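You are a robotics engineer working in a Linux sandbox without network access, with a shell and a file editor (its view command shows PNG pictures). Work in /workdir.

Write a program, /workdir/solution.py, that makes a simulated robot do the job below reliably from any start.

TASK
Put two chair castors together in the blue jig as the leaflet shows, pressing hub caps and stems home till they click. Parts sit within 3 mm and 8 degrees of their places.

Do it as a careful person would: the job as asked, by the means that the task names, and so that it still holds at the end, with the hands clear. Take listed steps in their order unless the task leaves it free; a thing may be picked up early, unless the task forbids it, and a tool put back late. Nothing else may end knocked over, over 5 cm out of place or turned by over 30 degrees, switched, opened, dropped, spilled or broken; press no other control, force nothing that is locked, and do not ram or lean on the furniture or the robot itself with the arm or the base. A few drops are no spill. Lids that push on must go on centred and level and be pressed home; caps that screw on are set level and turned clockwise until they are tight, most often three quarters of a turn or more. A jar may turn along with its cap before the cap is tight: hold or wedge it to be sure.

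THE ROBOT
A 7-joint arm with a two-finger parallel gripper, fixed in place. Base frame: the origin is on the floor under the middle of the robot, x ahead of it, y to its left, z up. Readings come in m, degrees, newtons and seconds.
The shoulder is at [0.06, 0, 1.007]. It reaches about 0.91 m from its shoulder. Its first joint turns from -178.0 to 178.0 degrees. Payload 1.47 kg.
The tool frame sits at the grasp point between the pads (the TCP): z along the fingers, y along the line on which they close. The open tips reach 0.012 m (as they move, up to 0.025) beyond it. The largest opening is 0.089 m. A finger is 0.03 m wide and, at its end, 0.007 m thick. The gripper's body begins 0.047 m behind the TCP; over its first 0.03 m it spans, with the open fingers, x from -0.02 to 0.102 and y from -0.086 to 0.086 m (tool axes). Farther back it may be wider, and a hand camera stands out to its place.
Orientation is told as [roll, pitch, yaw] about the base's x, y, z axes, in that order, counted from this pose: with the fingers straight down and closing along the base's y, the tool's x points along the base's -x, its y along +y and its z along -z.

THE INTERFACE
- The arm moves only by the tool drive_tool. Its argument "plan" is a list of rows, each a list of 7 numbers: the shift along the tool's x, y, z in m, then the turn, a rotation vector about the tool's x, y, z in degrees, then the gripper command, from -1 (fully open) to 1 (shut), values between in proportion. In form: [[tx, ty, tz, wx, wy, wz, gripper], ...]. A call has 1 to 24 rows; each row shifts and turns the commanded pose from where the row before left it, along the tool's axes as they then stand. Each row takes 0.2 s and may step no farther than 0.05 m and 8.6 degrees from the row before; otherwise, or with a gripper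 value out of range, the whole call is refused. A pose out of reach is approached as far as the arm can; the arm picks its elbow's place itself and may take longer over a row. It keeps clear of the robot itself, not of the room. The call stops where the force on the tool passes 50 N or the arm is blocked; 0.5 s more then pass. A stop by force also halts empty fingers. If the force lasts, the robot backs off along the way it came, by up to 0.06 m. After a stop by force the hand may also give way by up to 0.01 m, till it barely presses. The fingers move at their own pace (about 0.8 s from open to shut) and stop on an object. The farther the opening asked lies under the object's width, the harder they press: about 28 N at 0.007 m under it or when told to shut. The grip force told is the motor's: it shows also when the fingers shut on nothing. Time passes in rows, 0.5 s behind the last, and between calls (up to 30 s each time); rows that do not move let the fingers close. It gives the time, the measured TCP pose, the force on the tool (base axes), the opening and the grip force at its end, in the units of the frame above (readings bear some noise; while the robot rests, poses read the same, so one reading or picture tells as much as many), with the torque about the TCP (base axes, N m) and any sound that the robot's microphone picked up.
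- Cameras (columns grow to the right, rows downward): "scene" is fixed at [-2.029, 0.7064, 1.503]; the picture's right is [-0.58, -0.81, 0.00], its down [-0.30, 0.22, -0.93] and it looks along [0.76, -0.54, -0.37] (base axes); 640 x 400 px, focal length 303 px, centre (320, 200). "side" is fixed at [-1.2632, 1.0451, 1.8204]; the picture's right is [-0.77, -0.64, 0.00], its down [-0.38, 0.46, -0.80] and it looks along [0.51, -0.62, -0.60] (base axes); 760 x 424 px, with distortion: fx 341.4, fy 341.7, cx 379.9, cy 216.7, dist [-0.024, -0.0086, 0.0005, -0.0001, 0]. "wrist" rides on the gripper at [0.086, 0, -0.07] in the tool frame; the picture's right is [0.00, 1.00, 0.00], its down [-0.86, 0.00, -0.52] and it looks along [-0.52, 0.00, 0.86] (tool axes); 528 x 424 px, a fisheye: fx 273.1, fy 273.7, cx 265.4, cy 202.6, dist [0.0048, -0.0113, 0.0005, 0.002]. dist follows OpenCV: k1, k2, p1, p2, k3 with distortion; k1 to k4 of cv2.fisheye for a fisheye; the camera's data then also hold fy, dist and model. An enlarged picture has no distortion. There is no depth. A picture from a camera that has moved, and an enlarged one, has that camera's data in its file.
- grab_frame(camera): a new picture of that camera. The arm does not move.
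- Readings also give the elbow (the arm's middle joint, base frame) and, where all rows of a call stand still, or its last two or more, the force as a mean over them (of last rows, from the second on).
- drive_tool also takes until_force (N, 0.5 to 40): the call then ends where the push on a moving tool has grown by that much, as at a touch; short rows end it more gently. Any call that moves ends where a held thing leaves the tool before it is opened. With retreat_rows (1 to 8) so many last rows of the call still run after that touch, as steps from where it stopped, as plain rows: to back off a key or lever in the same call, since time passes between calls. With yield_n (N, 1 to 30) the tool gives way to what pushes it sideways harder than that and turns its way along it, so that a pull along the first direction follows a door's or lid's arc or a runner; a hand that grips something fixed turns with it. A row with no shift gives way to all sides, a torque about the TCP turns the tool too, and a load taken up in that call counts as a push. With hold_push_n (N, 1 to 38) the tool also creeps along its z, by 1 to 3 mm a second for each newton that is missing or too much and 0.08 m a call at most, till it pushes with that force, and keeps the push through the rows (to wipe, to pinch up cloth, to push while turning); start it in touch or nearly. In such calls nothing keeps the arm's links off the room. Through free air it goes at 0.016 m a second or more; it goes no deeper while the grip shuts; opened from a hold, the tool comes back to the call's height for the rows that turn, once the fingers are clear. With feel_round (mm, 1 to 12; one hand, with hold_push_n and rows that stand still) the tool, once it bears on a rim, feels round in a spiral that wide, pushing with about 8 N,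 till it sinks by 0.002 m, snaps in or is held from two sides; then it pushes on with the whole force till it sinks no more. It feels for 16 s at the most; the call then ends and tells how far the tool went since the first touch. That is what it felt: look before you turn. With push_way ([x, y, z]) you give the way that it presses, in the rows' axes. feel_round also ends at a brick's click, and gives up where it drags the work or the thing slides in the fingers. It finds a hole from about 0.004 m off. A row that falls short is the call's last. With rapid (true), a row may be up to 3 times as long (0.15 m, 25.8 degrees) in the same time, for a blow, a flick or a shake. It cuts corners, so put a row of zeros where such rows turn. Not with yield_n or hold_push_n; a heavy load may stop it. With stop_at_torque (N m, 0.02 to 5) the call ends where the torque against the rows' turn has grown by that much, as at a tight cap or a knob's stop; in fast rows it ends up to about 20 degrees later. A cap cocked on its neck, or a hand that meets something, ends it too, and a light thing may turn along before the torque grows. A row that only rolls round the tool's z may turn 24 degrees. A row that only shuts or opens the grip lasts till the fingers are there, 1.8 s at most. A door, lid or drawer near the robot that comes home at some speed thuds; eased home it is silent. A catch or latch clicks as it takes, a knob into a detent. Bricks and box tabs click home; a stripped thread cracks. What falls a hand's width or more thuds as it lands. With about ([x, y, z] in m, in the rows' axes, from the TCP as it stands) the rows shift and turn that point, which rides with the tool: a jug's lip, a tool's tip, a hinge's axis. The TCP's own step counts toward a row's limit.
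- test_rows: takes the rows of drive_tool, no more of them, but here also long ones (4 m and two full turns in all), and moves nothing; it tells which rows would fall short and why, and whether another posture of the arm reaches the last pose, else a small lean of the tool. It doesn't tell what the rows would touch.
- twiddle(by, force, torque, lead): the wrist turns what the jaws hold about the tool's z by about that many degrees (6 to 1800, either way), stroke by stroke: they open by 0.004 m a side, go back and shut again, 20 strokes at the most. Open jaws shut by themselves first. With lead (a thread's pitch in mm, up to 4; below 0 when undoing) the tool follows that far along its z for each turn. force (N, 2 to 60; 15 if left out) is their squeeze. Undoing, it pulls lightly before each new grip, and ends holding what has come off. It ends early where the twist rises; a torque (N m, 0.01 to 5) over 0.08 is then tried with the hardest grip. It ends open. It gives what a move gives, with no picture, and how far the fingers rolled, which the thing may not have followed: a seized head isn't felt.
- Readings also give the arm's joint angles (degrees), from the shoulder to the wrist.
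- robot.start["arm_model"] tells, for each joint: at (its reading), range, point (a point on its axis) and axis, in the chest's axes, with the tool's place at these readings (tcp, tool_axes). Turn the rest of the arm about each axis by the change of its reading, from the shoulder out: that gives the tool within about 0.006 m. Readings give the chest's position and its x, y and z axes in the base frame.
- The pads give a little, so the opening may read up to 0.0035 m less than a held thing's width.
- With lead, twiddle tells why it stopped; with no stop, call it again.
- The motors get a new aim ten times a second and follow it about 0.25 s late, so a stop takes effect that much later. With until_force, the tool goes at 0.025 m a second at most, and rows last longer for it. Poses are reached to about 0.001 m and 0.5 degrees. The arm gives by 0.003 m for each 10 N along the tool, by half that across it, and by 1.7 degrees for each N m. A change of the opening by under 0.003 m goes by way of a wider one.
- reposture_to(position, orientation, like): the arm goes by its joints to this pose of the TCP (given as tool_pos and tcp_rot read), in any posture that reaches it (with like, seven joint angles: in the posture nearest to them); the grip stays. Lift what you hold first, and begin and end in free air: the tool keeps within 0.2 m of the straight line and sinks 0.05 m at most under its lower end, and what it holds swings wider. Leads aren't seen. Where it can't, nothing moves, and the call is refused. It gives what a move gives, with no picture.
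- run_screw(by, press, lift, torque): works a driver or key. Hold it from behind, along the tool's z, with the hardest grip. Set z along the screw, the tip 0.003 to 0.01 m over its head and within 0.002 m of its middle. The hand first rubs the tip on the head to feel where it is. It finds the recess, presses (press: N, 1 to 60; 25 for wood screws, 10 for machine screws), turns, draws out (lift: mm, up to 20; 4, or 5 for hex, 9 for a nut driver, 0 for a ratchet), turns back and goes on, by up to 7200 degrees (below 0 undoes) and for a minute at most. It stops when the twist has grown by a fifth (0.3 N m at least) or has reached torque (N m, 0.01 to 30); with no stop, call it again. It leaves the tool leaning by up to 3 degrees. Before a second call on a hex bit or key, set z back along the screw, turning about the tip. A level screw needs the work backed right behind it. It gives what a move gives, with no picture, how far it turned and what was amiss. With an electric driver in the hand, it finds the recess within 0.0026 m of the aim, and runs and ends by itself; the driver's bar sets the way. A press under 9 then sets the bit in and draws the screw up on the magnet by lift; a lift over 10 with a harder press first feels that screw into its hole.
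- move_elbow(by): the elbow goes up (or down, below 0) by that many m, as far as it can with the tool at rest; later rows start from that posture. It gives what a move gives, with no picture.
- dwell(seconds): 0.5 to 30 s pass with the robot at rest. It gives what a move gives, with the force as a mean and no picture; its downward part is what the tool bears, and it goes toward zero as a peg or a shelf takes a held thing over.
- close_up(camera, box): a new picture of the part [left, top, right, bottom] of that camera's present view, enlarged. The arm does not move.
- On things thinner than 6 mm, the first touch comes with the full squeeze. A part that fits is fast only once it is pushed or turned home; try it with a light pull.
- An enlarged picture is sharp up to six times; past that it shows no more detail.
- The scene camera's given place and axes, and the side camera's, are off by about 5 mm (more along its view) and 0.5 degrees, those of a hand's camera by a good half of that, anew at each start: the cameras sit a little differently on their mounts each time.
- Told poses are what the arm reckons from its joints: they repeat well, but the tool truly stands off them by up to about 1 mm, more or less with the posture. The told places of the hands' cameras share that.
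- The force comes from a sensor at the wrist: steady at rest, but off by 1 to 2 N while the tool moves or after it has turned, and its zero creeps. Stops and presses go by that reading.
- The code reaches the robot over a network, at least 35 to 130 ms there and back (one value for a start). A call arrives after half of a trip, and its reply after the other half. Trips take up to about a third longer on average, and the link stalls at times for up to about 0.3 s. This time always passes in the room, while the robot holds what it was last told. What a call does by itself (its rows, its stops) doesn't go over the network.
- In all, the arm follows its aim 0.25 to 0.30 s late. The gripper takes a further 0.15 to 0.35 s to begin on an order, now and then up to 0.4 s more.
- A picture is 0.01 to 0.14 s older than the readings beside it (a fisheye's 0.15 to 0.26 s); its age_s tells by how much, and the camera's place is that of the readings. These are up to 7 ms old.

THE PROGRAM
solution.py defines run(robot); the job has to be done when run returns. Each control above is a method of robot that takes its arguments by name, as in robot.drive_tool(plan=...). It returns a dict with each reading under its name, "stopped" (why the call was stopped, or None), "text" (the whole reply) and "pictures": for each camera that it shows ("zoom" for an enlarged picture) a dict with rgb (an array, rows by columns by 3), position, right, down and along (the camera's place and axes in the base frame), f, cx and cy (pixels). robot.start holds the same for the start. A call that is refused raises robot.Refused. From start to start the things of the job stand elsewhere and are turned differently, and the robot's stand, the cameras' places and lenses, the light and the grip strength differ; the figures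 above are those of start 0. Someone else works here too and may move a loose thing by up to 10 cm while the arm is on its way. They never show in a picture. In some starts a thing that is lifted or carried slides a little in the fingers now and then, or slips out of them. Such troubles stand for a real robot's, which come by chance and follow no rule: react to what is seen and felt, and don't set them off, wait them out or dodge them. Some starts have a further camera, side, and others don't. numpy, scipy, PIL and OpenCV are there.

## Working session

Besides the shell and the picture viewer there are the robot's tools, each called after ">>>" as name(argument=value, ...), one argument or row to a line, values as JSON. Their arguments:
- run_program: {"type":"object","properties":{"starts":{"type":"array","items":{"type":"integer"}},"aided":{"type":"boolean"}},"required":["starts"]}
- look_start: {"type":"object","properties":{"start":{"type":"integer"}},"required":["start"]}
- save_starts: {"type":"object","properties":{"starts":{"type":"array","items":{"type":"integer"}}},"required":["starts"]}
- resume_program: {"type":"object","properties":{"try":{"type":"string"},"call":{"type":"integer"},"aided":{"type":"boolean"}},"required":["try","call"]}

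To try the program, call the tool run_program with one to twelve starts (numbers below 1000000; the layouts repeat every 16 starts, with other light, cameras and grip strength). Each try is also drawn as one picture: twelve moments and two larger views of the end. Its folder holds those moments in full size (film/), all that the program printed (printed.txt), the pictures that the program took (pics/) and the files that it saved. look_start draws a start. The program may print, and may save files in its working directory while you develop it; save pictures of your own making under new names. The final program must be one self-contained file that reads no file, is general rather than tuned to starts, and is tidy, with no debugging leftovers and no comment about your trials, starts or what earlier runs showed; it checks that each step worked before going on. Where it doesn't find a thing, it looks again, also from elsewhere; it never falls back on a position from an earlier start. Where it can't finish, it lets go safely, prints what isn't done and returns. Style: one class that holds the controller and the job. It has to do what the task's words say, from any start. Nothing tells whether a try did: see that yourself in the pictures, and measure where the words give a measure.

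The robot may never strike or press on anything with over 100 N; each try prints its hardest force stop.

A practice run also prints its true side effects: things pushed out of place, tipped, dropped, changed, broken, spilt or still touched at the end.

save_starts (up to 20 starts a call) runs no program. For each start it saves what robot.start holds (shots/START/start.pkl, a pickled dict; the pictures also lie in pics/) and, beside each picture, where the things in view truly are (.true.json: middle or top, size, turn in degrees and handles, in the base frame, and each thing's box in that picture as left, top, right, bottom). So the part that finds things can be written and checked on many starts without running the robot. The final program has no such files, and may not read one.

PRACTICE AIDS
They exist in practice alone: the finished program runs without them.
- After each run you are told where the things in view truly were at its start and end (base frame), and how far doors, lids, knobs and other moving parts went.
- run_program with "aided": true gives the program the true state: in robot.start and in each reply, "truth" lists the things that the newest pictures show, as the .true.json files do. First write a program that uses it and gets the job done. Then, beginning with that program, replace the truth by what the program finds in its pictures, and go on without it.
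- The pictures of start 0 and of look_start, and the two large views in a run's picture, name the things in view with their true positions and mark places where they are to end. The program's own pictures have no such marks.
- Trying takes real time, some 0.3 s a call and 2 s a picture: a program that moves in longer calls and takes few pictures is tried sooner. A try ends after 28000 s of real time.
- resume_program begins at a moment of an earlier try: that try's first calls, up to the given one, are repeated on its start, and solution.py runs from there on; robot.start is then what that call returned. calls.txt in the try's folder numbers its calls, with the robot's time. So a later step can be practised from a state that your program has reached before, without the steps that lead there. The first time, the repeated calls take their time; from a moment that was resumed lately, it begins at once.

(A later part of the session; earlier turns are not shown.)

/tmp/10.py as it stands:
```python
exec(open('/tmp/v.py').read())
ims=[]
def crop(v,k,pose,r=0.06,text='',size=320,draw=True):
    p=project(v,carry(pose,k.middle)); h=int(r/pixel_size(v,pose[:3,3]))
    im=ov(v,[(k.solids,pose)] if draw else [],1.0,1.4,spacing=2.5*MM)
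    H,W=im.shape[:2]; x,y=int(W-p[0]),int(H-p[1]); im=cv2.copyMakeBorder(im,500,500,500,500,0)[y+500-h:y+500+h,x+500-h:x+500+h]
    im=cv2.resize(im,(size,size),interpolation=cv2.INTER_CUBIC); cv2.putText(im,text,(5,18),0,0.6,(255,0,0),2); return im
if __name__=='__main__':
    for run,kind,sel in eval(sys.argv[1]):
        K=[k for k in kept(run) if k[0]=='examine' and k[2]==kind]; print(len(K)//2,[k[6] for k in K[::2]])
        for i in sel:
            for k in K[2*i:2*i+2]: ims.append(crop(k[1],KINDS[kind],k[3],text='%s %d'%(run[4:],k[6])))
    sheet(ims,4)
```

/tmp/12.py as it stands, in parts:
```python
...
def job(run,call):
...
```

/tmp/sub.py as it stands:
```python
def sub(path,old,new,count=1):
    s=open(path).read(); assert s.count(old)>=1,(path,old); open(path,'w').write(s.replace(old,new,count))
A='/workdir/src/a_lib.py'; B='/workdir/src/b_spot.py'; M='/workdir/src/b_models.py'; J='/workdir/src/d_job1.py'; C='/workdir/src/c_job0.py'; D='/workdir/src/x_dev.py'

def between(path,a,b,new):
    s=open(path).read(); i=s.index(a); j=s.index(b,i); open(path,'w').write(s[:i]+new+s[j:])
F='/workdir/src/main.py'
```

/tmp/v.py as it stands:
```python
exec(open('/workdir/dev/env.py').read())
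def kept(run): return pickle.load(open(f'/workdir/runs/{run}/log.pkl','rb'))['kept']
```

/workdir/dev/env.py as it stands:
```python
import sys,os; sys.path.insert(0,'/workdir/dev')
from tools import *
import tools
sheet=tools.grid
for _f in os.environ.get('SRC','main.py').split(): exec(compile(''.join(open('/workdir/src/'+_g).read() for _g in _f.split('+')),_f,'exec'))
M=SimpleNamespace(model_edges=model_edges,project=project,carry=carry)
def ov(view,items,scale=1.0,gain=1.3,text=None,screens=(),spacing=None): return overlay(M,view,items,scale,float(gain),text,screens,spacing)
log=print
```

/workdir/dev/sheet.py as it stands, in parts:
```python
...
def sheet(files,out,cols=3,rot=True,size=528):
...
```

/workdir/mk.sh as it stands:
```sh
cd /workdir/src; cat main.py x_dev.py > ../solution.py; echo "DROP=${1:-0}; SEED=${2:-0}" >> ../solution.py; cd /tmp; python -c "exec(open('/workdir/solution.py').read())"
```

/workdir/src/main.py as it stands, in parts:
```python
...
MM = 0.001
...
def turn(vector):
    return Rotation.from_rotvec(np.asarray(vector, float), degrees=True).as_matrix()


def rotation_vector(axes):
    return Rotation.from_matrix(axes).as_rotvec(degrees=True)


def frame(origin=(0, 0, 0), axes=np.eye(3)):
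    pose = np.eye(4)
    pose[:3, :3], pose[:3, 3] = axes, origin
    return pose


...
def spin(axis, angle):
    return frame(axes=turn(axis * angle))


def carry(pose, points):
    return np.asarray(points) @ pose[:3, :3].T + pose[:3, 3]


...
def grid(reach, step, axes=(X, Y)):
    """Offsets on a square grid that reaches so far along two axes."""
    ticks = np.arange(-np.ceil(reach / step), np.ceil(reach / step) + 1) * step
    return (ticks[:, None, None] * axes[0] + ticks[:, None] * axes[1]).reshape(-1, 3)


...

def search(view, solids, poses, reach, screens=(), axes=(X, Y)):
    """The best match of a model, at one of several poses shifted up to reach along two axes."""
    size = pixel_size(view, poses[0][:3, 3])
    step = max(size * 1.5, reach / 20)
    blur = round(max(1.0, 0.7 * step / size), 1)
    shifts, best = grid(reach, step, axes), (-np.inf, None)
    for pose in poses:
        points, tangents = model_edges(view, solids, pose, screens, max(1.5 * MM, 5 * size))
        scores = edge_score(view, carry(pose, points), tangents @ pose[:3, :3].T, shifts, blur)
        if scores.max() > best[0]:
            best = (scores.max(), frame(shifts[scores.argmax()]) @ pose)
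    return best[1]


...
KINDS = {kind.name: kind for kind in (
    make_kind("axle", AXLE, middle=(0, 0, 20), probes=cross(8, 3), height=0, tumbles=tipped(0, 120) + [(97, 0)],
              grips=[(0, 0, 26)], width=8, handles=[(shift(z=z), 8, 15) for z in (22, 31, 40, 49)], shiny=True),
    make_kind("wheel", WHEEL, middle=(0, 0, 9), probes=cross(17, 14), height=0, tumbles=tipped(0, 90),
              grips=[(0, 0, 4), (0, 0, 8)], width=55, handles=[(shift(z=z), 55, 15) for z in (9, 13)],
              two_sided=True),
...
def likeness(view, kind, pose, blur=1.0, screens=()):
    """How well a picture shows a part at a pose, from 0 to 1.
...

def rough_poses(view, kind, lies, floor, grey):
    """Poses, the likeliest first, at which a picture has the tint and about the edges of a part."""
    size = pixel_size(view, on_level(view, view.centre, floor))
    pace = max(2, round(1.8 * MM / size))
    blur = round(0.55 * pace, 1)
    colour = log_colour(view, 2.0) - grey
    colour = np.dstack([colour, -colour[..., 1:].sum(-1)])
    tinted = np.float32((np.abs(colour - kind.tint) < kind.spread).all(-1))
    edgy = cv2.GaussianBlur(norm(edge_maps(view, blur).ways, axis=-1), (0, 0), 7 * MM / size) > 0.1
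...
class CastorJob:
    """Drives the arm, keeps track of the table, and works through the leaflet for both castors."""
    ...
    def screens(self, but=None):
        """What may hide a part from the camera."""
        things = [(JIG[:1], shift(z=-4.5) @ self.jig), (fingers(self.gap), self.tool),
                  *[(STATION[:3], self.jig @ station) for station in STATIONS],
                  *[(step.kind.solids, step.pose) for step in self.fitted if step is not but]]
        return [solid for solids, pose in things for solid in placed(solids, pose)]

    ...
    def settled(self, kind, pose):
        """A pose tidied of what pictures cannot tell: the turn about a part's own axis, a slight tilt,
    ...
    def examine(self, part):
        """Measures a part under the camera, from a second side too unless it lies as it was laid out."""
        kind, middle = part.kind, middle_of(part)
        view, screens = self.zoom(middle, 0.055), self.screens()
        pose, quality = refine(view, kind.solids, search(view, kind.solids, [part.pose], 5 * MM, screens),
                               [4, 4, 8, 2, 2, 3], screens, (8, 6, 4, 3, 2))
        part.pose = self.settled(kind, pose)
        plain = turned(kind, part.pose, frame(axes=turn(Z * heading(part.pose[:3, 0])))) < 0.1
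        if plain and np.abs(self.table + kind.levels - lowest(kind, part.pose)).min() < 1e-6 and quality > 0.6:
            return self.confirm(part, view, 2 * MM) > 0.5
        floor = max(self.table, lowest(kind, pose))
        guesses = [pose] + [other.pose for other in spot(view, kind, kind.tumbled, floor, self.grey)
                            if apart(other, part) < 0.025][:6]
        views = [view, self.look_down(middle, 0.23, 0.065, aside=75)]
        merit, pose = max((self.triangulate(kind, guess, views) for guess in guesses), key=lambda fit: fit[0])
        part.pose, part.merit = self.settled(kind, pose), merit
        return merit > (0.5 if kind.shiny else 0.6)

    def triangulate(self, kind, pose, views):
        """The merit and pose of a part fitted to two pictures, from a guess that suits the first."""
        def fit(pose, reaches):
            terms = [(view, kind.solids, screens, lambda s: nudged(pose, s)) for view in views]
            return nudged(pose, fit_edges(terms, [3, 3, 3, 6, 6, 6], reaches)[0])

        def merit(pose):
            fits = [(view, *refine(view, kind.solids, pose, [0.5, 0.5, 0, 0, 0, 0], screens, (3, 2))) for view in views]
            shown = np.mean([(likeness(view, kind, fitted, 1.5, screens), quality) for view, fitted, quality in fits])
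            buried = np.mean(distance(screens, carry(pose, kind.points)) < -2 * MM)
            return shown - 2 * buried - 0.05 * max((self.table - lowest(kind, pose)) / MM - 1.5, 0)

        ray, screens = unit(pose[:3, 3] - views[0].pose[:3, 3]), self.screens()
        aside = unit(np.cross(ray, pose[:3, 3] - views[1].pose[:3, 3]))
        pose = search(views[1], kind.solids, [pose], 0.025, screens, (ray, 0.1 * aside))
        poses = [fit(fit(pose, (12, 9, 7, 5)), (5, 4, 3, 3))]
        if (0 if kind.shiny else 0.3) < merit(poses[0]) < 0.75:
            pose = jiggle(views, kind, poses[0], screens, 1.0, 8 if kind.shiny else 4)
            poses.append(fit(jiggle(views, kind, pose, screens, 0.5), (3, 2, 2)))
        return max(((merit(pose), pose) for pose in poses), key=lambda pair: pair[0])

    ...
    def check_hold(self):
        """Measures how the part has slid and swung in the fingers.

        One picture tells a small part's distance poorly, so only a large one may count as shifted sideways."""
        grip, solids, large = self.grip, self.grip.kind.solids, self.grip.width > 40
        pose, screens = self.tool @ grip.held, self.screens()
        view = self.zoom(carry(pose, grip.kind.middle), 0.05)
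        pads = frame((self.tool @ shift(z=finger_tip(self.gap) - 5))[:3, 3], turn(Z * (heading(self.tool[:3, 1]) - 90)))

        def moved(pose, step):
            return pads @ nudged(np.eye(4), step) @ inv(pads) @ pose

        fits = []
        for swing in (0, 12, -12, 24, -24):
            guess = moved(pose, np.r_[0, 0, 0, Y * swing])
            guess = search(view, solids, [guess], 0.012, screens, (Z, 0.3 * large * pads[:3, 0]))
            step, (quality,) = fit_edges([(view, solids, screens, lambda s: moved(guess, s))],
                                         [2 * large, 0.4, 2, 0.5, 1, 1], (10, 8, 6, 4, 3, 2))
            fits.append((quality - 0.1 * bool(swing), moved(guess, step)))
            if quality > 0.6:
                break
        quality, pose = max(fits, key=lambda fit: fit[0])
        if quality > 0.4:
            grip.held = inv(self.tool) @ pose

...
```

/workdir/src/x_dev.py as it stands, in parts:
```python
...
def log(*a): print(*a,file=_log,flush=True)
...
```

View /tmp/a.png

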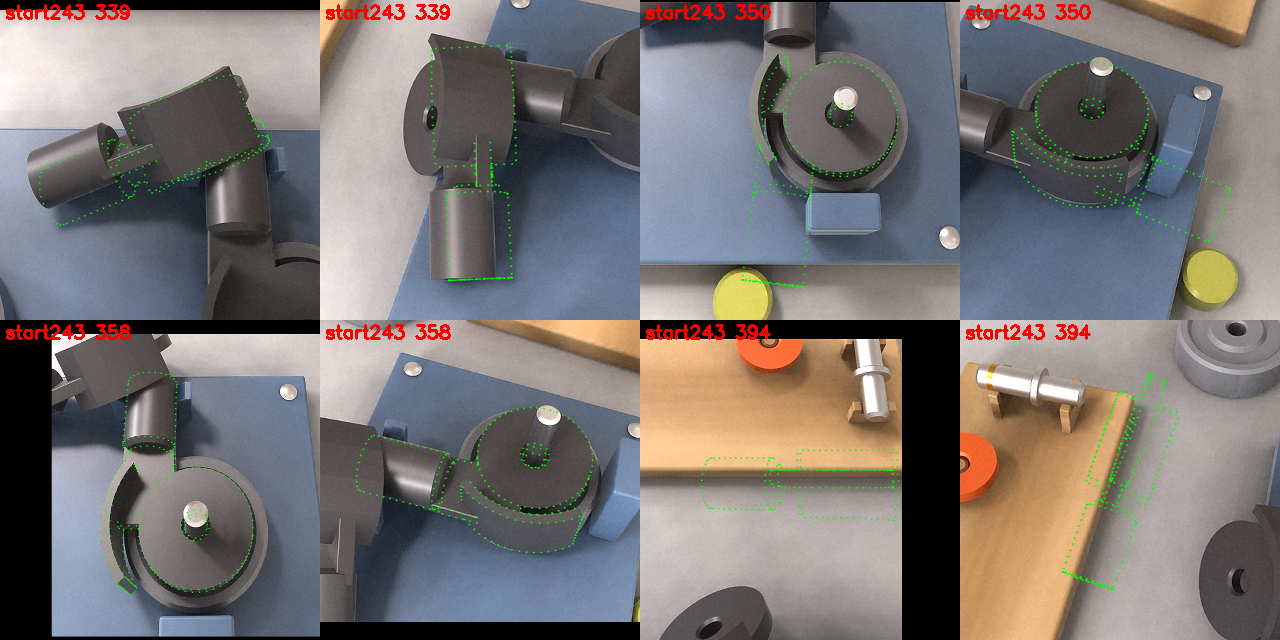

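```bash
cd /workdir && cat > /tmp/45.py <<'E'
exec(open('/tmp/12.py').read().split("if __name__")[0])
exec(open('/tmp/10.py').read().split("if __name__")[0].split('\n',1)[1])
import re
np.set_printoptions(precision=1,suppress=True,linewidth=200)
def slanted(view,kind,pose,screens):
    middle=frame(carry(pose,kind.middle))
    out=[]
    for lean in grid(30,15):
        poses=[middle@frame(axes=turn(Z*yaw)@turn(lean))@inv(middle)@pose for yaw in ([0] if 0 else [-10,0,10])]
        g=search(view,kind.solids,poses,0.012,screens)
        out.append((likeness(view,kind,g,1.5,screens),g))
    return sorted(out,key=lambda f:-f[0])
if __name__=='__main__':
    j,d=job('037_start243',339); E=[x for x in d['kept'] if x[0]=='examine' and x[6]==339]; views=[e[1] for e in E]; k=KINDS['body']; j.tool,j.gap=E[1][4],E[1][5]
    t=time.time(); S=slanted(views[0],k,E[0][3],j.screens()); print(time.time()-t)
    ims=[]
    for s,g in S[:4]:
        m,p=j.triangulate(k,g,views); print('%.2f %.2f'%(s,m),carry(inv(j.jig),p[:3,3])/MM,rotation_vector(p[:3,:3]@E[0][3][:3,:3].T),time.time()-t)
        ims+=[crop(v,k,p,text='%.2f'%m) for v in views]
    sheet(ims,4)
E
OMP_NUM_THREADS=1 python /tmp/45.py
```

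```text
3.6714723110198975
0.50 0.74 [-39.7 -62.2  10.6] [-29.9  13.4  11.4] 5.021524429321289
0.40 -0.96 [-33.  -62.7 -19.1] [-33.3 -17.7   9.1] 5.659080505371094
0.39 0.22 [-39.3 -57.7   1. ] [-23.1  -0.3   8.9] 6.242147922515869
0.37 0.42 [-39.9 -59.6   5.6] [-26.    7.    7.9] 7.3999924659729
```

View /tmp/a.png

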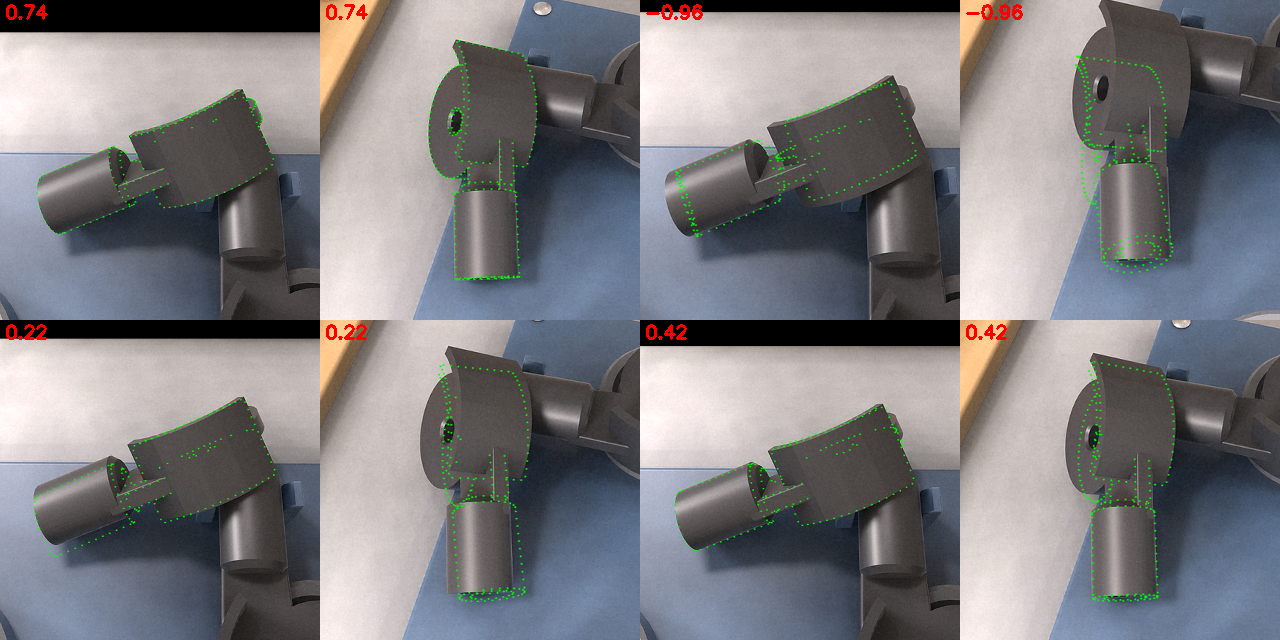

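```bash
cd /workdir && cat > /tmp/46.py <<'E'
exec(open('/tmp/45.py').read().split("if __name__")[0])
runs=sorted(glob.glob('/workdir/runs/02[4-9]*/log.pkl')+glob.glob('/workdir/runs/037*/log.pkl')+glob.glob('/workdir/runs/040*/log.pkl'))[int(sys.argv[1])::2]
ims=[];n=0
for f in runs:
    run=f[14:-8]; L=[l for l in open(f[:-3]+'txt') if l.startswith('   examine')]
    merits=[float(re.search(r'>(-?[\d.]+)',l).group(1)) for l in L]
    if not any(m<0.6 for m in merits): continue
    d=pickle.load(open(f,'rb')); E=[x for x in d['kept'] if x[0]=='examine']
    for i,m in enumerate(merits):
        a,b=E[2*i],E[2*i+1]; k=KINDS[a[2]]
        if m>(0.5 if k.shiny else 0.6): continue
        st=[s for s in d['states'] if s[0]<=a[6]][-1]; j=CastorJob.__new__(CastorJob); j.jig=st[1]; j.table=j.jig[2,3]-0.016; j.tool,j.gap=a[4],a[5]
        j.steps=[SimpleNamespace(kind=KINDS[x[0]],pose=x[1],done=True) for x in st[5]]
        t=time.time(); views=[a[1],b[1]]
        try:
            S=slanted(views[0],k,a[3],j.screens()); R=[j.triangulate(k,g,views) for _,g in S[:3]]
        except Exception as e: print(run,a[6],'ERR',e); continue
        m2,p=max(R,key=lambda r:r[0]); n+=1
        if m2>0.42 or m>0.3: print(run,k.name,a[6],'%.2f > %.2f'%(m,m2),'S %.2f'%S[0][0],'%.0fs'%(time.time()-t),flush=True)
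        if m2>(0.5 if k.shiny else 0.6): ims+=[crop(v,k,p,text='%s %d %.2f'%(run[9:],a[6],m2),size=240) for v in views]
        for v in views: v.maps={}
print('failed examines',n); pickle.dump(ims,open('/tmp/r46_%s.pkl'%sys.argv[1],'wb'))
E
export OMP_NUM_THREADS=1 OPENBLAS_NUM_THREADS=1; time (python /tmp/46.py 0 > /tmp/o0 & python /tmp/46.py 1 > /tmp/o1; wait); cat /tmp/o0 /tmp/o1; python - <<'E'
exec(open('/tmp/v.py').read())
ims=sum((pickle.load(open('/tmp/r46_%d.pkl'%i,'rb')) for i in (0,1)),[]); print(len(ims)); sheet(ims,6)
E
```

```text
Traceback (most recent call last):
Traceback (most recent call last):
  File "/tmp/46.py", line 1, in <module>
    exec(open('/tmp/45.py').read().split("if __name__")[0])
    ~~~~^^^^^^^^^^^^^^^^^^^^^^^^^^^^^^^^^^^^^^^^^^^^^^^^^^^
  File "<string>", line 1
    exec(open('/tmp/12.py').read().split("
                                         ^
SyntaxError: unterminated string literal (detected at line 1)
  File "/tmp/46.py", line 1, in <module>
    exec(open('/tmp/45.py').read().split("if __name__")[0])
    ~~~~^^^^^^^^^^^^^^^^^^^^^^^^^^^^^^^^^^^^^^^^^^^^^^^^^^^
  File "<string>", line 1
    exec(open('/tmp/12.py').read().split("
                                         ^
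SyntaxError: unterminated string literal (detected at line 1)

real	0m0.031s
user	0m0.050s
sys	0m0.009s
Traceback (most recent call last):
  File "<stdin>", line 2, in <module>
  File "<stdin>", line 2, in <genexpr>
FileNotFoundError: [Errno 2] No such file or directory: '/tmp/r46_0.pkl'
```

View /tmp/a.png

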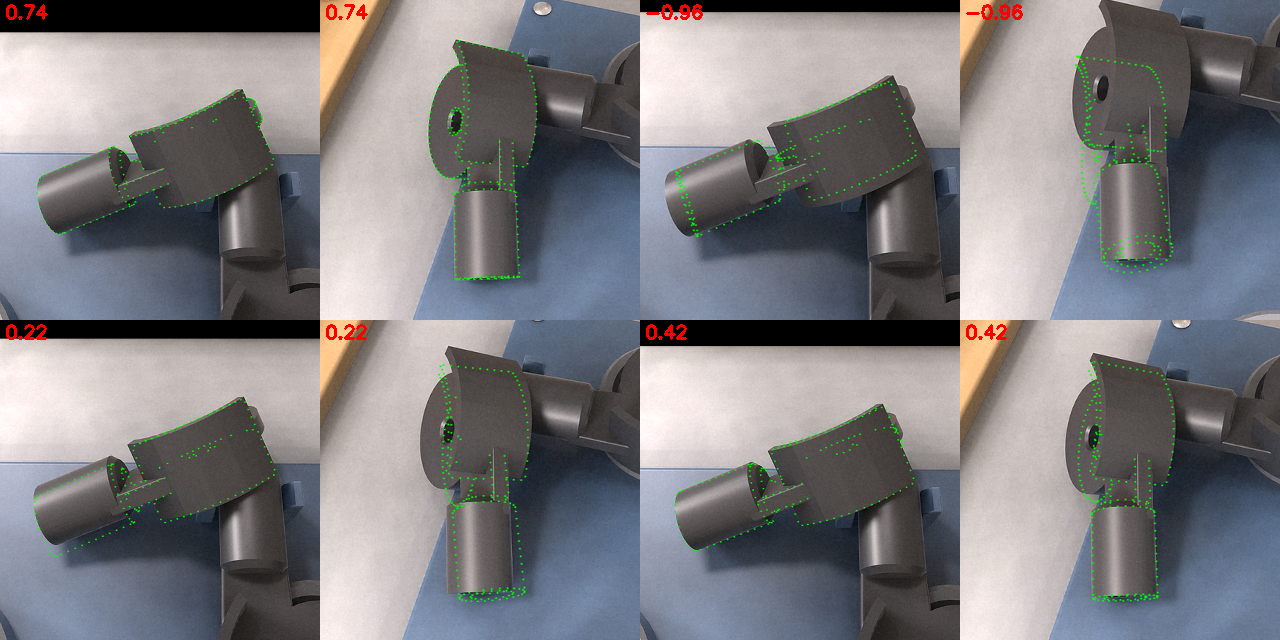

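```bash
cd /workdir && python - <<'E'
s=open('/tmp/46.py').read().split('\n',1)[1]
open('/tmp/46.py','w').write("exec(open('/tmp/45.py').read().rsplit('\\nif __name__',1)[0])\n"+s)
E
export OMP_NUM_THREADS=1 OPENBLAS_NUM_THREADS=1; time (python /tmp/46.py 0 > /tmp/o0 & python /tmp/46.py 1 > /tmp/o1; wait); cat /tmp/o0 /tmp/o1; python - <<'E'
exec(open('/tmp/v.py').read())
ims=sum((pickle.load(open('/tmp/r46_%d.pkl'%i,'rb')) for i in (0,1)),[]); print(len(ims)); sheet(ims,6)
E
```

```text
026_start6 wheel 427 0.34 > 0.27 S 0.53 6s
028_start234 body 268 0.38 > 0.65 S 0.72 9s
028_start234 body 290 0.41 > 0.41 S 0.44 9s
028_start234 body 343 0.35 > -0.33 S 0.35 6s
028_start234 body 482 0.58 > 0.60 S 0.63 8s
028_start234 body 490 0.27 > 0.66 S 0.62 8s
028_start234 body 501 0.54 > 0.75 S 0.64 8s
028_start234 body 509 0.38 > 0.54 S 0.67 7s
028_start234 body 567 0.35 > -0.60 S 0.36 7s
037_start243 body 339 0.20 > 0.74 S 0.50 6s
037_start243 body 350 0.34 > 0.34 S 0.37 7s
040_start261 axle 161 0.41 > 0.80 S 0.67 3s
failed examines 35
026_start1 wheel 374 0.32 > 0.16 S 0.34 7s
026_start200 axle 112 0.38 > 0.38 S 0.35 5s
026_start200 axle 121 0.38 > 0.38 S 0.37 4s
028_start226 body 248 0.56 > 0.82 S 0.70 6s
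028_start231 body 435 0.54 > 0.78 S 0.75 6s
037_start241 body 350 0.32 > 0.66 S 0.55 8s
failed examines 13
16
real	3m52.004s
user	5m0.950s
sys	0m2.977s
```

View /tmp/a.png

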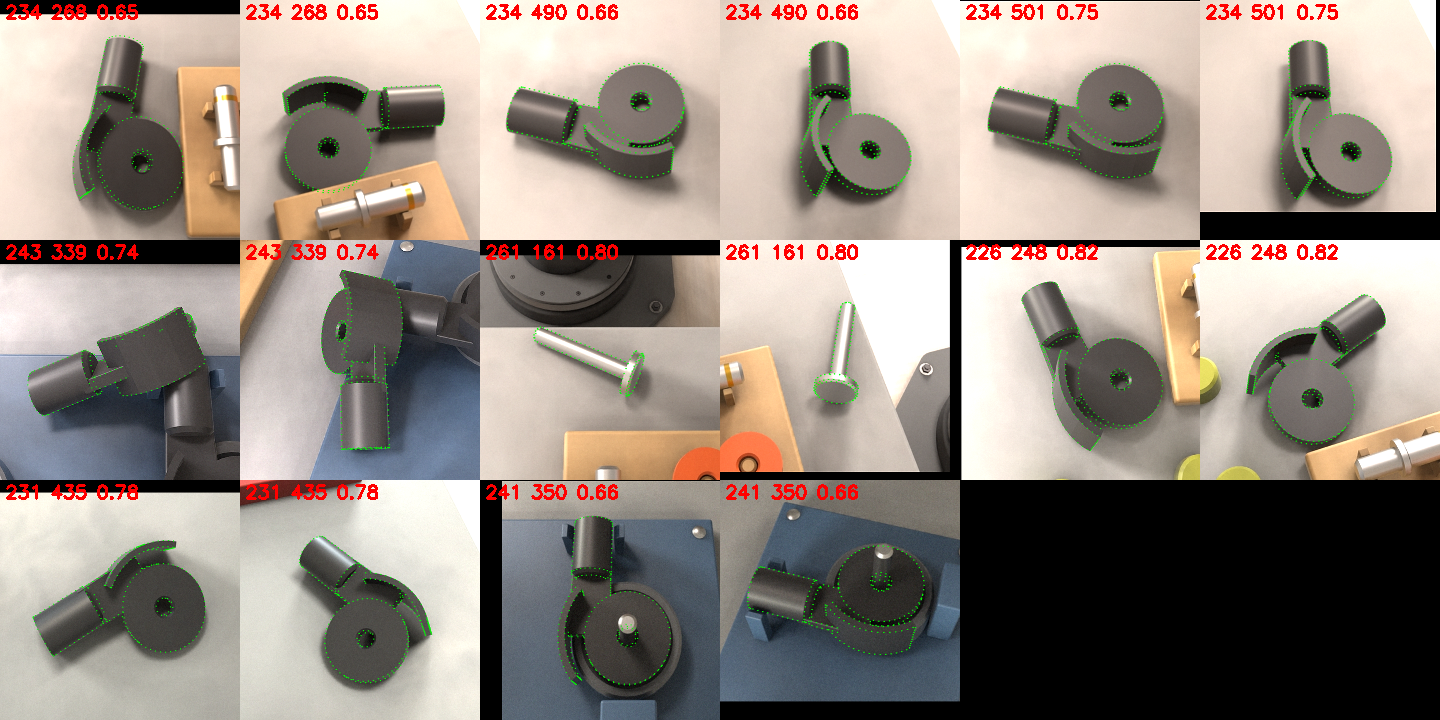

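```bash
cd /workdir && cat > /tmp/47.py <<'E'
exec(open('/tmp/sub.py').read())
sub(F,'''def rough_poses(view, kind, lies, floor, grey):''','''def slanted(view, kind, pose, screens):
    """A rough pose tipped every way, as when a part leans on something; those that suit a picture best come first."""
    middle, poses = frame(carry(pose, kind.middle)), []
    for lean in grid(30, 15):
        guesses = [middle @ spin(Z, yaw) @ frame(axes=turn(lean)) @ inv(middle) @ pose for yaw in (-10, 0, 10)]
        poses.append(search(view, kind.solids, guesses, 0.012, screens))
    return sorted(poses, key=lambda pose: -likeness(view, kind, pose, 1.5, screens))


def rough_poses(view, kind, lies, floor, grey):''')
sub(F,'''        merit, pose = max((self.triangulate(kind, guess, views) for guess in guesses), key=lambda fit: fit[0])
        part.pose, part.merit = self.settled(kind, pose), merit
        return merit > (0.5 if kind.shiny else 0.6)
''','''        enough = 0.5 if kind.shiny else 0.6
        merit, pose = best_of(self.triangulate(kind, guess, views) for guess in guesses)
        if merit < enough:
            guesses = slanted(view, kind, pose, screens)[:3]
            merit, pose = best_of(self.triangulate(kind, guess, views) for guess in guesses)
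        part.pose, part.merit = self.settled(kind, pose), merit
        return merit > enough
''')
sub(F,'''        return max(((merit(pose), pose) for pose in poses), key=lambda pair: pair[0])''','''        return best_of((merit(pose), pose) for pose in poses)''')
sub(F,'''max(fits, key=lambda fit: fit[0])''','''best_of(fits)''')
sub(F,'''def search(view, solids, poses, reach''','''def best_of(fits):
    """Of several pairs of a merit and a pose, the one with the highest merit."""
    return max(fits, key=lambda fit: fit[0])


def search(view, solids, poses, reach''')
E
python /tmp/47.py; awk 'length>120' src/main.py; cp src/main.py src_v3/main_041.py; bash mk.sh 0.35 7
```

```text
(no output)
```

>>> run_program(
  starts=[266,267,268,269,270,271],
)

```text
start 266: the program ran to its end; ended at 1123 s after 709 calls; force stops 0; side effects: none; picture: runs/041_start266/film.png
truly, at the start (base frame, m): castor axle middle [0.185, 0.696, 0.759], turned 106.0 degrees; grey castor wheel middle [0.124, 0.476, 0.739], turned -24.0 degrees; grey castor wheel middle [0.134, 0.593, 0.739], turned -18.0 degrees; castor body middle [0.28, 0.675, 0.757], turned -44.0 degrees; brake disc middle [0.237, 0.424, 0.752], turned -45.0 degrees; castor axle middle [0.334, 0.231, 0.759], turned -76.0 degrees; grey castor wheel middle [0.442, 0.29, 0.739], turned -133.0 degrees; grey castor wheel middle [0.5, 0.242, 0.739], turned 54.0 degrees; castor body middle [0.561, 0.371, 0.757], turned -56.0 degrees; brake disc middle [0.325, 0.336, 0.752], turned -45.0 degrees; hub cap middle [0.206, 0.616, 0.736], turned 55.0 degrees; castor stem middle [0.218, 0.465, 0.758], turned -45.0 degrees; hub cap middle [0.206, 0.384, 0.736], turned 57.0 degrees; castor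 stem middle [0.366, 0.317, 0.758], turned -45.0 degrees; castor parts board middle [0.292, 0.391, 0.743], turned -45.0 degrees; body rest middle [0.283, 0.679, 0.745], turned -44.0 degrees
truly, at the end (base frame, m): grey castor wheel middle [0.367, 0.565, 0.784], turned 69.0 degrees; grey castor wheel middle [0.451, 0.48, 0.784], turned 74.0 degrees; castor body middle [0.443, 0.463, 0.77], turned -44.0 degrees; castor axle middle [0.367, 0.565, 0.771], turned 59.0 degrees; grey castor wheel middle [0.366, 0.565, 0.755], turned -103.0 degrees; grey castor wheel middle [0.452, 0.48, 0.755], turned -36.0 degrees; castor body middle [0.358, 0.548, 0.77], turned -44.0 degrees; hub cap middle [0.367, 0.565, 0.799], turned 164.0 degrees; castor stem middle [0.336, 0.507, 0.769], turned 139.0 degrees; hub cap middle [0.451, 0.48, 0.799], turned 146.0 degrees; castor stem middle [0.421, 0.422, 0.769], turned -44.0 degrees; castor parts board middle [0.292, 0.391, 0.743], turned -45.0 degrees; body rest middle [0.565, 0.374, 0.745], turned -57.0 degrees; stylus box middle [0.559, 0.139, 0.738], turned -45.0 degrees; cable box middle [0.651, 0.231, 0.739], turned -45.0 degrees; body rest middle [0.283, 0.679, 0.745], turned -44.0 degrees
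Both castors are put together, with caps and stems clicked home.
[3, 1, 1, 1, 1, 1, 1, 2, 2, 1, 2, 1, 3, 1]

start 267: the program ran to its end; ended at 2124 s after 1386 calls; force stops 0; side effects: none; picture: runs/041_start267/film.png
truly, at the start (base frame, m): castor axle middle [0.252, 0.701, 0.759], turned -82.0 degrees; grey castor wheel middle [0.057, 0.543, 0.739], turned -44.0 degrees; grey castor wheel middle [0.006, 0.631, 0.739], turned -39.0 degrees; castor body middle [0.149, 0.666, 0.757], turned -53.0 degrees; castor axle middle [0.303, 0.255, 0.759], turned -120.0 degrees; grey castor wheel middle [0.395, 0.348, 0.739], turned 51.0 degrees; grey castor wheel middle [0.405, 0.219, 0.739], turned 124.0 degrees; castor body middle [0.48, 0.406, 0.757], turned -47.0 degrees; brake disc middle [0.198, 0.35, 0.752], turned -46.0 degrees; hub cap middle [0.305, 0.39, 0.736], turned 88.0 degrees; hub cap middle [0.334, 0.187, 0.736], turned -123.0 degrees; castor stem middle [0.24, 0.33, 0.758], turned -46.0 degrees; cable box middle [0.544, 0.266, 0.739], turned -45.0 degrees; stylus box middle [0.453, 0.174, 0.738], turned -45.0 degrees; earphone case middle [0.578, 0.197, 0.739], turned -45.0 degrees; body rest middle [0.483, 0.41, 0.745], turned -47.0 degrees
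truly, at the end (base frame, m): castor axle middle [0.232, 0.657, 0.737], turned 128.0 degrees; grey castor wheel middle [0.057, 0.543, 0.739], turned -44.0 degrees; grey castor wheel middle [0.006, 0.631, 0.739], turned -39.0 degrees; castor body middle [0.251, 0.584, 0.769], turned -45.0 degrees; castor axle middle [0.261, 0.6, 0.771], turned -119.0 degrees; grey castor wheel middle [0.261, 0.6, 0.755], turned 51.0 degrees; grey castor wheel middle [0.261, 0.601, 0.784], turned 34.0 degrees; castor body middle [0.48, 0.406, 0.757], turned -47.0 degrees; brake disc middle [0.219, 0.44, 0.732], turned 6.0 degrees; hub cap middle [0.256, 0.586, 0.799], turned 86.0 degrees; castor stem middle [0.093, 0.481, 0.758], turned -46.0 degrees; hub cap middle [0.359, 0.316, 0.736], turned -180.0 degrees; castor stem middle [0.24, 0.33, 0.758], turned -46.0 degrees; body rest middle [0.483, 0.41, 0.745], turned -47.0 degrees; stylus box middle [0.453, 0.174, 0.738], turned -45.0 degrees; cable box middle [0.544, 0.266, 0.739], turned -45.0 degrees
Not done: castor 2 still lacks axle, wheel, body, disc, wheel, cap, stem, as the axle could not be fitted.
Not done: castor 1 still lacks cap, stem, as the cap could not be fitted.
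[1, 13, 1, 0, 1, 0, 2, 0, 1, 0, 13, 0, 0, 0]

start 268: the program ran to its end; ended at 1256 s after 671 calls; force stops 0; side effects: none; picture: runs/041_start268/film.png
truly, at the start (base frame, m): castor axle middle [0.372, 0.412, 0.759], turned -48.0 degrees; grey castor wheel middle [0.147, 0.505, 0.739], turned -33.0 degrees; grey castor wheel middle [0.094, 0.584, 0.739], turned -64.0 degrees; castor body middle [0.245, 0.674, 0.757], turned -28.0 degrees; brake disc middle [0.231, 0.422, 0.752], turned -46.0 degrees; castor axle middle [0.584, 0.424, 0.759], turned -117.0 degrees; grey castor wheel middle [0.381, 0.237, 0.739], turned 45.0 degrees; grey castor wheel middle [0.493, 0.22, 0.739], turned 116.0 degrees; castor body middle [0.535, 0.348, 0.757], turned -45.0 degrees; brake disc middle [0.317, 0.333, 0.752], turned -46.0 degrees; hub cap middle [0.425, 0.28, 0.736], turned 172.0 degrees; castor stem middle [0.212, 0.464, 0.758], turned -46.0 degrees; hub cap middle [0.207, 0.556, 0.736], turned 97.0 degrees; castor stem middle [0.358, 0.313, 0.758], turned -46.0 degrees; body rest middle [0.539, 0.352, 0.745], turned -45.0 degrees; castor parts board middle [0.285, 0.389, 0.743], turned -46.0 degrees
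truly, at the end (base frame, m): grey castor wheel middle [0.366, 0.565, 0.784], turned -34.0 degrees; grey castor wheel middle [0.451, 0.48, 0.784], turned 30.0 degrees; castor body middle [0.358, 0.548, 0.77], turned -45.0 degrees; castor axle middle [0.367, 0.565, 0.771], turned -113.0 degrees; grey castor wheel middle [0.452, 0.48, 0.755], turned 45.0 degrees; grey castor wheel middle [0.367, 0.565, 0.755], turned 27.0 degrees; castor body middle [0.443, 0.463, 0.77], turned -44.0 degrees; hub cap middle [0.367, 0.565, 0.799], turned 158.0 degrees; castor stem middle [0.336, 0.507, 0.769], turned -45.0 degrees; hub cap middle [0.452, 0.48, 0.799], turned 96.0 degrees; castor stem middle [0.421, 0.422, 0.769], turned -44.0 degrees; castor parts board middle [0.285, 0.389, 0.743], turned -46.0 degrees; body rest middle [0.539, 0.352, 0.745], turned -45.0 degrees; stylus box middle [0.559, 0.139, 0.738], turned -45.0 degrees; cable box middle [0.651, 0.231, 0.739], turned -45.0 degrees; leaflet middle [0.662, 0.618, 0.863], turned -44.0 degrees
Both castors are put together, with caps and stems clicked home.
[2, 2, 1, 1, 1, 4, 1, 1, 1, 1, 2, 1, 1, 2]

start 269: the program ran to its end; ended at 1120 s after 682 calls; force stops 0; side effects: none; picture: runs/041_start269/film.png
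truly, at the start (base frame, m): castor axle middle [0.13, 0.564, 0.759], turned -62.0 degrees; grey castor wheel middle [0.154, 0.503, 0.739], turned -38.0 degrees; grey castor wheel middle [0.048, 0.524, 0.739], turned 153.0 degrees; castor body middle [0.204, 0.617, 0.757], turned -68.0 degrees; brake disc middle [0.202, 0.388, 0.752], turned -45.0 degrees; castor axle middle [0.24, 0.484, 0.759], turned 100.0 degrees; grey castor wheel middle [0.466, 0.135, 0.739], turned 23.0 degrees; grey castor wheel middle [0.581, 0.264, 0.739], turned -105.0 degrees; castor body middle [0.428, 0.252, 0.757], turned -38.0 degrees; brake disc middle [0.289, 0.301, 0.752], turned -45.0 degrees; hub cap middle [0.286, 0.447, 0.736], turned 161.0 degrees; castor stem middle [0.182, 0.43, 0.758], turned -45.0 degrees; hub cap middle [0.212, 0.313, 0.736], turned 27.0 degrees; castor stem middle [0.331, 0.281, 0.758], turned -45.0 degrees; castor parts board middle [0.257, 0.356, 0.743], turned -45.0 degrees; body rest middle [0.209, 0.62, 0.745], turned -68.0 degrees
truly, at the end (base frame, m): grey castor wheel middle [0.331, 0.529, 0.784], turned 56.0 degrees; grey castor wheel middle [0.416, 0.445, 0.784], turned -26.0 degrees; castor body middle [0.407, 0.428, 0.77], turned -44.0 degrees; castor axle middle [0.416, 0.445, 0.771], turned 169.0 degrees; grey castor wheel middle [0.416, 0.445, 0.755], turned -68.0 degrees; grey castor wheel middle [0.331, 0.53, 0.755], turned 166.0 degrees; castor body middle [0.322, 0.512, 0.77], turned -45.0 degrees; hub cap middle [0.331, 0.529, 0.799], turned 161.0 degrees; castor stem middle [0.301, 0.471, 0.769], turned -45.0 degrees; hub cap middle [0.416, 0.445, 0.799], turned 117.0 degrees; castor stem middle [0.386, 0.387, 0.769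], turned -45.0 degrees; castor parts board middle [0.257, 0.356, 0.743], turned -45.0 degrees; body rest middle [0.431, 0.257, 0.745], turned -38.0 degrees; leaflet middle [0.566, 0.616, 0.863], turned -39.0 degrees; stylus box middle [0.523, 0.103, 0.738], turned -45.0 degrees; cable box middle [0.615, 0.195, 0.739], turned -45.0 degrees
Both castors are put together, with caps and stems clicked home.
[1, 3, 1, 1, 1, 1, 5, 1, 2, 1, 1, 1, 1, 2]

start 270: the program ran to its end; ended at 2140 s after 812 calls; force stops 0; side effects: none; picture: runs/041_start270/film.png
truly, at the start (base frame, m): castor axle middle [0.25, 0.383, 0.759], turned -56.0 degrees; grey castor wheel middle [0.068, 0.553, 0.739], turned -49.0 degrees; grey castor wheel middle [-0.042, 0.54, 0.739], turned -146.0 degrees; castor body middle [0.12, 0.656, 0.757], turned -24.0 degrees; brake disc middle [0.095, 0.424, 0.752], turned -45.0 degrees; castor axle middle [0.163, 0.485, 0.759], turned -155.0 degrees; grey castor wheel middle [0.301, 0.283, 0.739], turned 97.0 degrees; grey castor wheel middle [0.378, 0.197, 0.739], turned 143.0 degrees; castor body middle [0.423, 0.322, 0.757], turned -53.0 degrees; brake disc middle [0.183, 0.336, 0.752], turned -45.0 degrees; castor stem middle [0.076, 0.465, 0.758], turned -45.0 degrees; hub cap middle [0.448, 0.44, 0.736], turned 93.0 degrees; castor stem middle [0.225, 0.317, 0.758], turned -45.0 degrees; battery middle [0.462, 0.08, 0.739], turned -45.0 degrees; stylus box middle [0.417, 0.139, 0.738], turned -45.0 degrees; earphone case middle [0.543, 0.161, 0.739], turned -45.0 degrees
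truly, at the end (base frame, m): grey castor wheel middle [0.225, 0.565, 0.784], turned -50.0 degrees; grey castor wheel middle [0.31, 0.48, 0.784], turned -127.0 degrees; castor body middle [0.301, 0.463, 0.77], turned -45.0 degrees; brake disc middle [0.31, 0.48, 0.773], turned -180.0 degrees; castor axle middle [0.31, 0.48, 0.771], turned -155.0 degrees; grey castor wheel middle [0.225, 0.565, 0.755], turned 144.0 degrees; grey castor wheel middle [0.31, 0.48, 0.755], turned 53.0 degrees; castor body middle [0.216, 0.548, 0.77], turned -45.0 degrees; hub cap middle [0.225, 0.565, 0.799], turned 61.0 degrees; castor stem middle [0.194, 0.507, 0.769], turned -45.0 degrees; hub cap middle [0.31, 0.48, 0.799], turned 92.0 degrees; castor stem middle [0.279, 0.422, 0.769], turned -45.0 degrees; castor parts board middle [0.15, 0.391, 0.743], turned -45.0 degrees; body rest middle [0.427, 0.326, 0.745], turned -53.0 degrees; body rest middle [0.122, 0.661, 0.745], turned -24.0 degrees; stylus box middle [0.417, 0.139, 0.738], turned -45.0 degrees
truly, parts that move: kit box right front ear turns from 90 (shut) to 0 (open) degrees: -0 at the start, -0 to -0 on the way, -0 at the end
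Both castors are put together, with caps and stems clicked home.
[1, 1, 2, 1, 2, 2, 1, 1, 1, 2, 4, 1, 2, 1]

start 271: the program ran to its end; ended at 1211 s after 674 calls; force stops 0; side effects: none; picture: runs/041_start271/film.png
truly, at the start (base frame, m): castor axle middle [0.45, 0.397, 0.759], turned -156.0 degrees; grey castor wheel middle [0.15, 0.562, 0.739], turned -54.0 degrees; grey castor wheel middle [0.104, 0.631, 0.739], turned 125.0 degrees; castor body middle [0.231, 0.717, 0.757], turned -54.0 degrees; brake disc middle [0.237, 0.494, 0.752], turned -45.0 degrees; castor axle middle [0.274, 0.389, 0.759], turned -176.0 degrees; grey castor wheel middle [0.434, 0.319, 0.739], turned -61.0 degrees; grey castor wheel middle [0.521, 0.264, 0.739], turned -17.0 degrees; castor body middle [0.541, 0.414, 0.757], turned -44.0 degrees; brake disc middle [0.325, 0.407, 0.752], turned -45.0 degrees; hub cap middle [0.291, 0.465, 0.748], turned -28.0 degrees; castor stem middle [0.218, 0.536, 0.758], turned -45.0 degrees; hub cap middle [0.268, 0.592, 0.736], turned -146.0 degrees; castor stem middle [0.366, 0.387, 0.758], turned -45.0 degrees
truly, at the end (base frame, m): castor axle middle [0.366, 0.636, 0.771], turned -157.0 degrees; grey castor wheel middle [0.366, 0.636, 0.784], turned -56.0 degrees; grey castor wheel middle [0.451, 0.551, 0.784], turned -56.0 degrees; castor body middle [0.442, 0.534, 0.77], turned -45.0 degrees; brake disc middle [0.451, 0.551, 0.773], turned 2.0 degrees; castor axle middle [0.451, 0.551, 0.771], turned -86.0 degrees; grey castor wheel middle [0.451, 0.551, 0.755], turned -60.0 degrees; grey castor wheel middle [0.367, 0.636, 0.755], turned -11.0 degrees; castor body middle [0.357, 0.619,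 0.77], turned -44.0 degrees; brake disc middle [0.366, 0.636, 0.773], turned -90.0 degrees; hub cap middle [0.451, 0.551, 0.799], turned -98.0 degrees; castor stem middle [0.42, 0.493, 0.769], turned -45.0 degrees; hub cap middle [0.366, 0.636, 0.799], turned -146.0 degrees; castor stem middle [0.336, 0.577, 0.769], turned -45.0 degrees; castor parts board middle [0.292, 0.462, 0.743], turned -45.0 degrees; body rest middle [0.545, 0.419, 0.745], turned -44.0 degrees
Both castors are put together, with caps and stems clicked home.
[1, 1, 1, 1, 3, 1, 1, 1, 3, 1, 1, 4, 2, 1]
```

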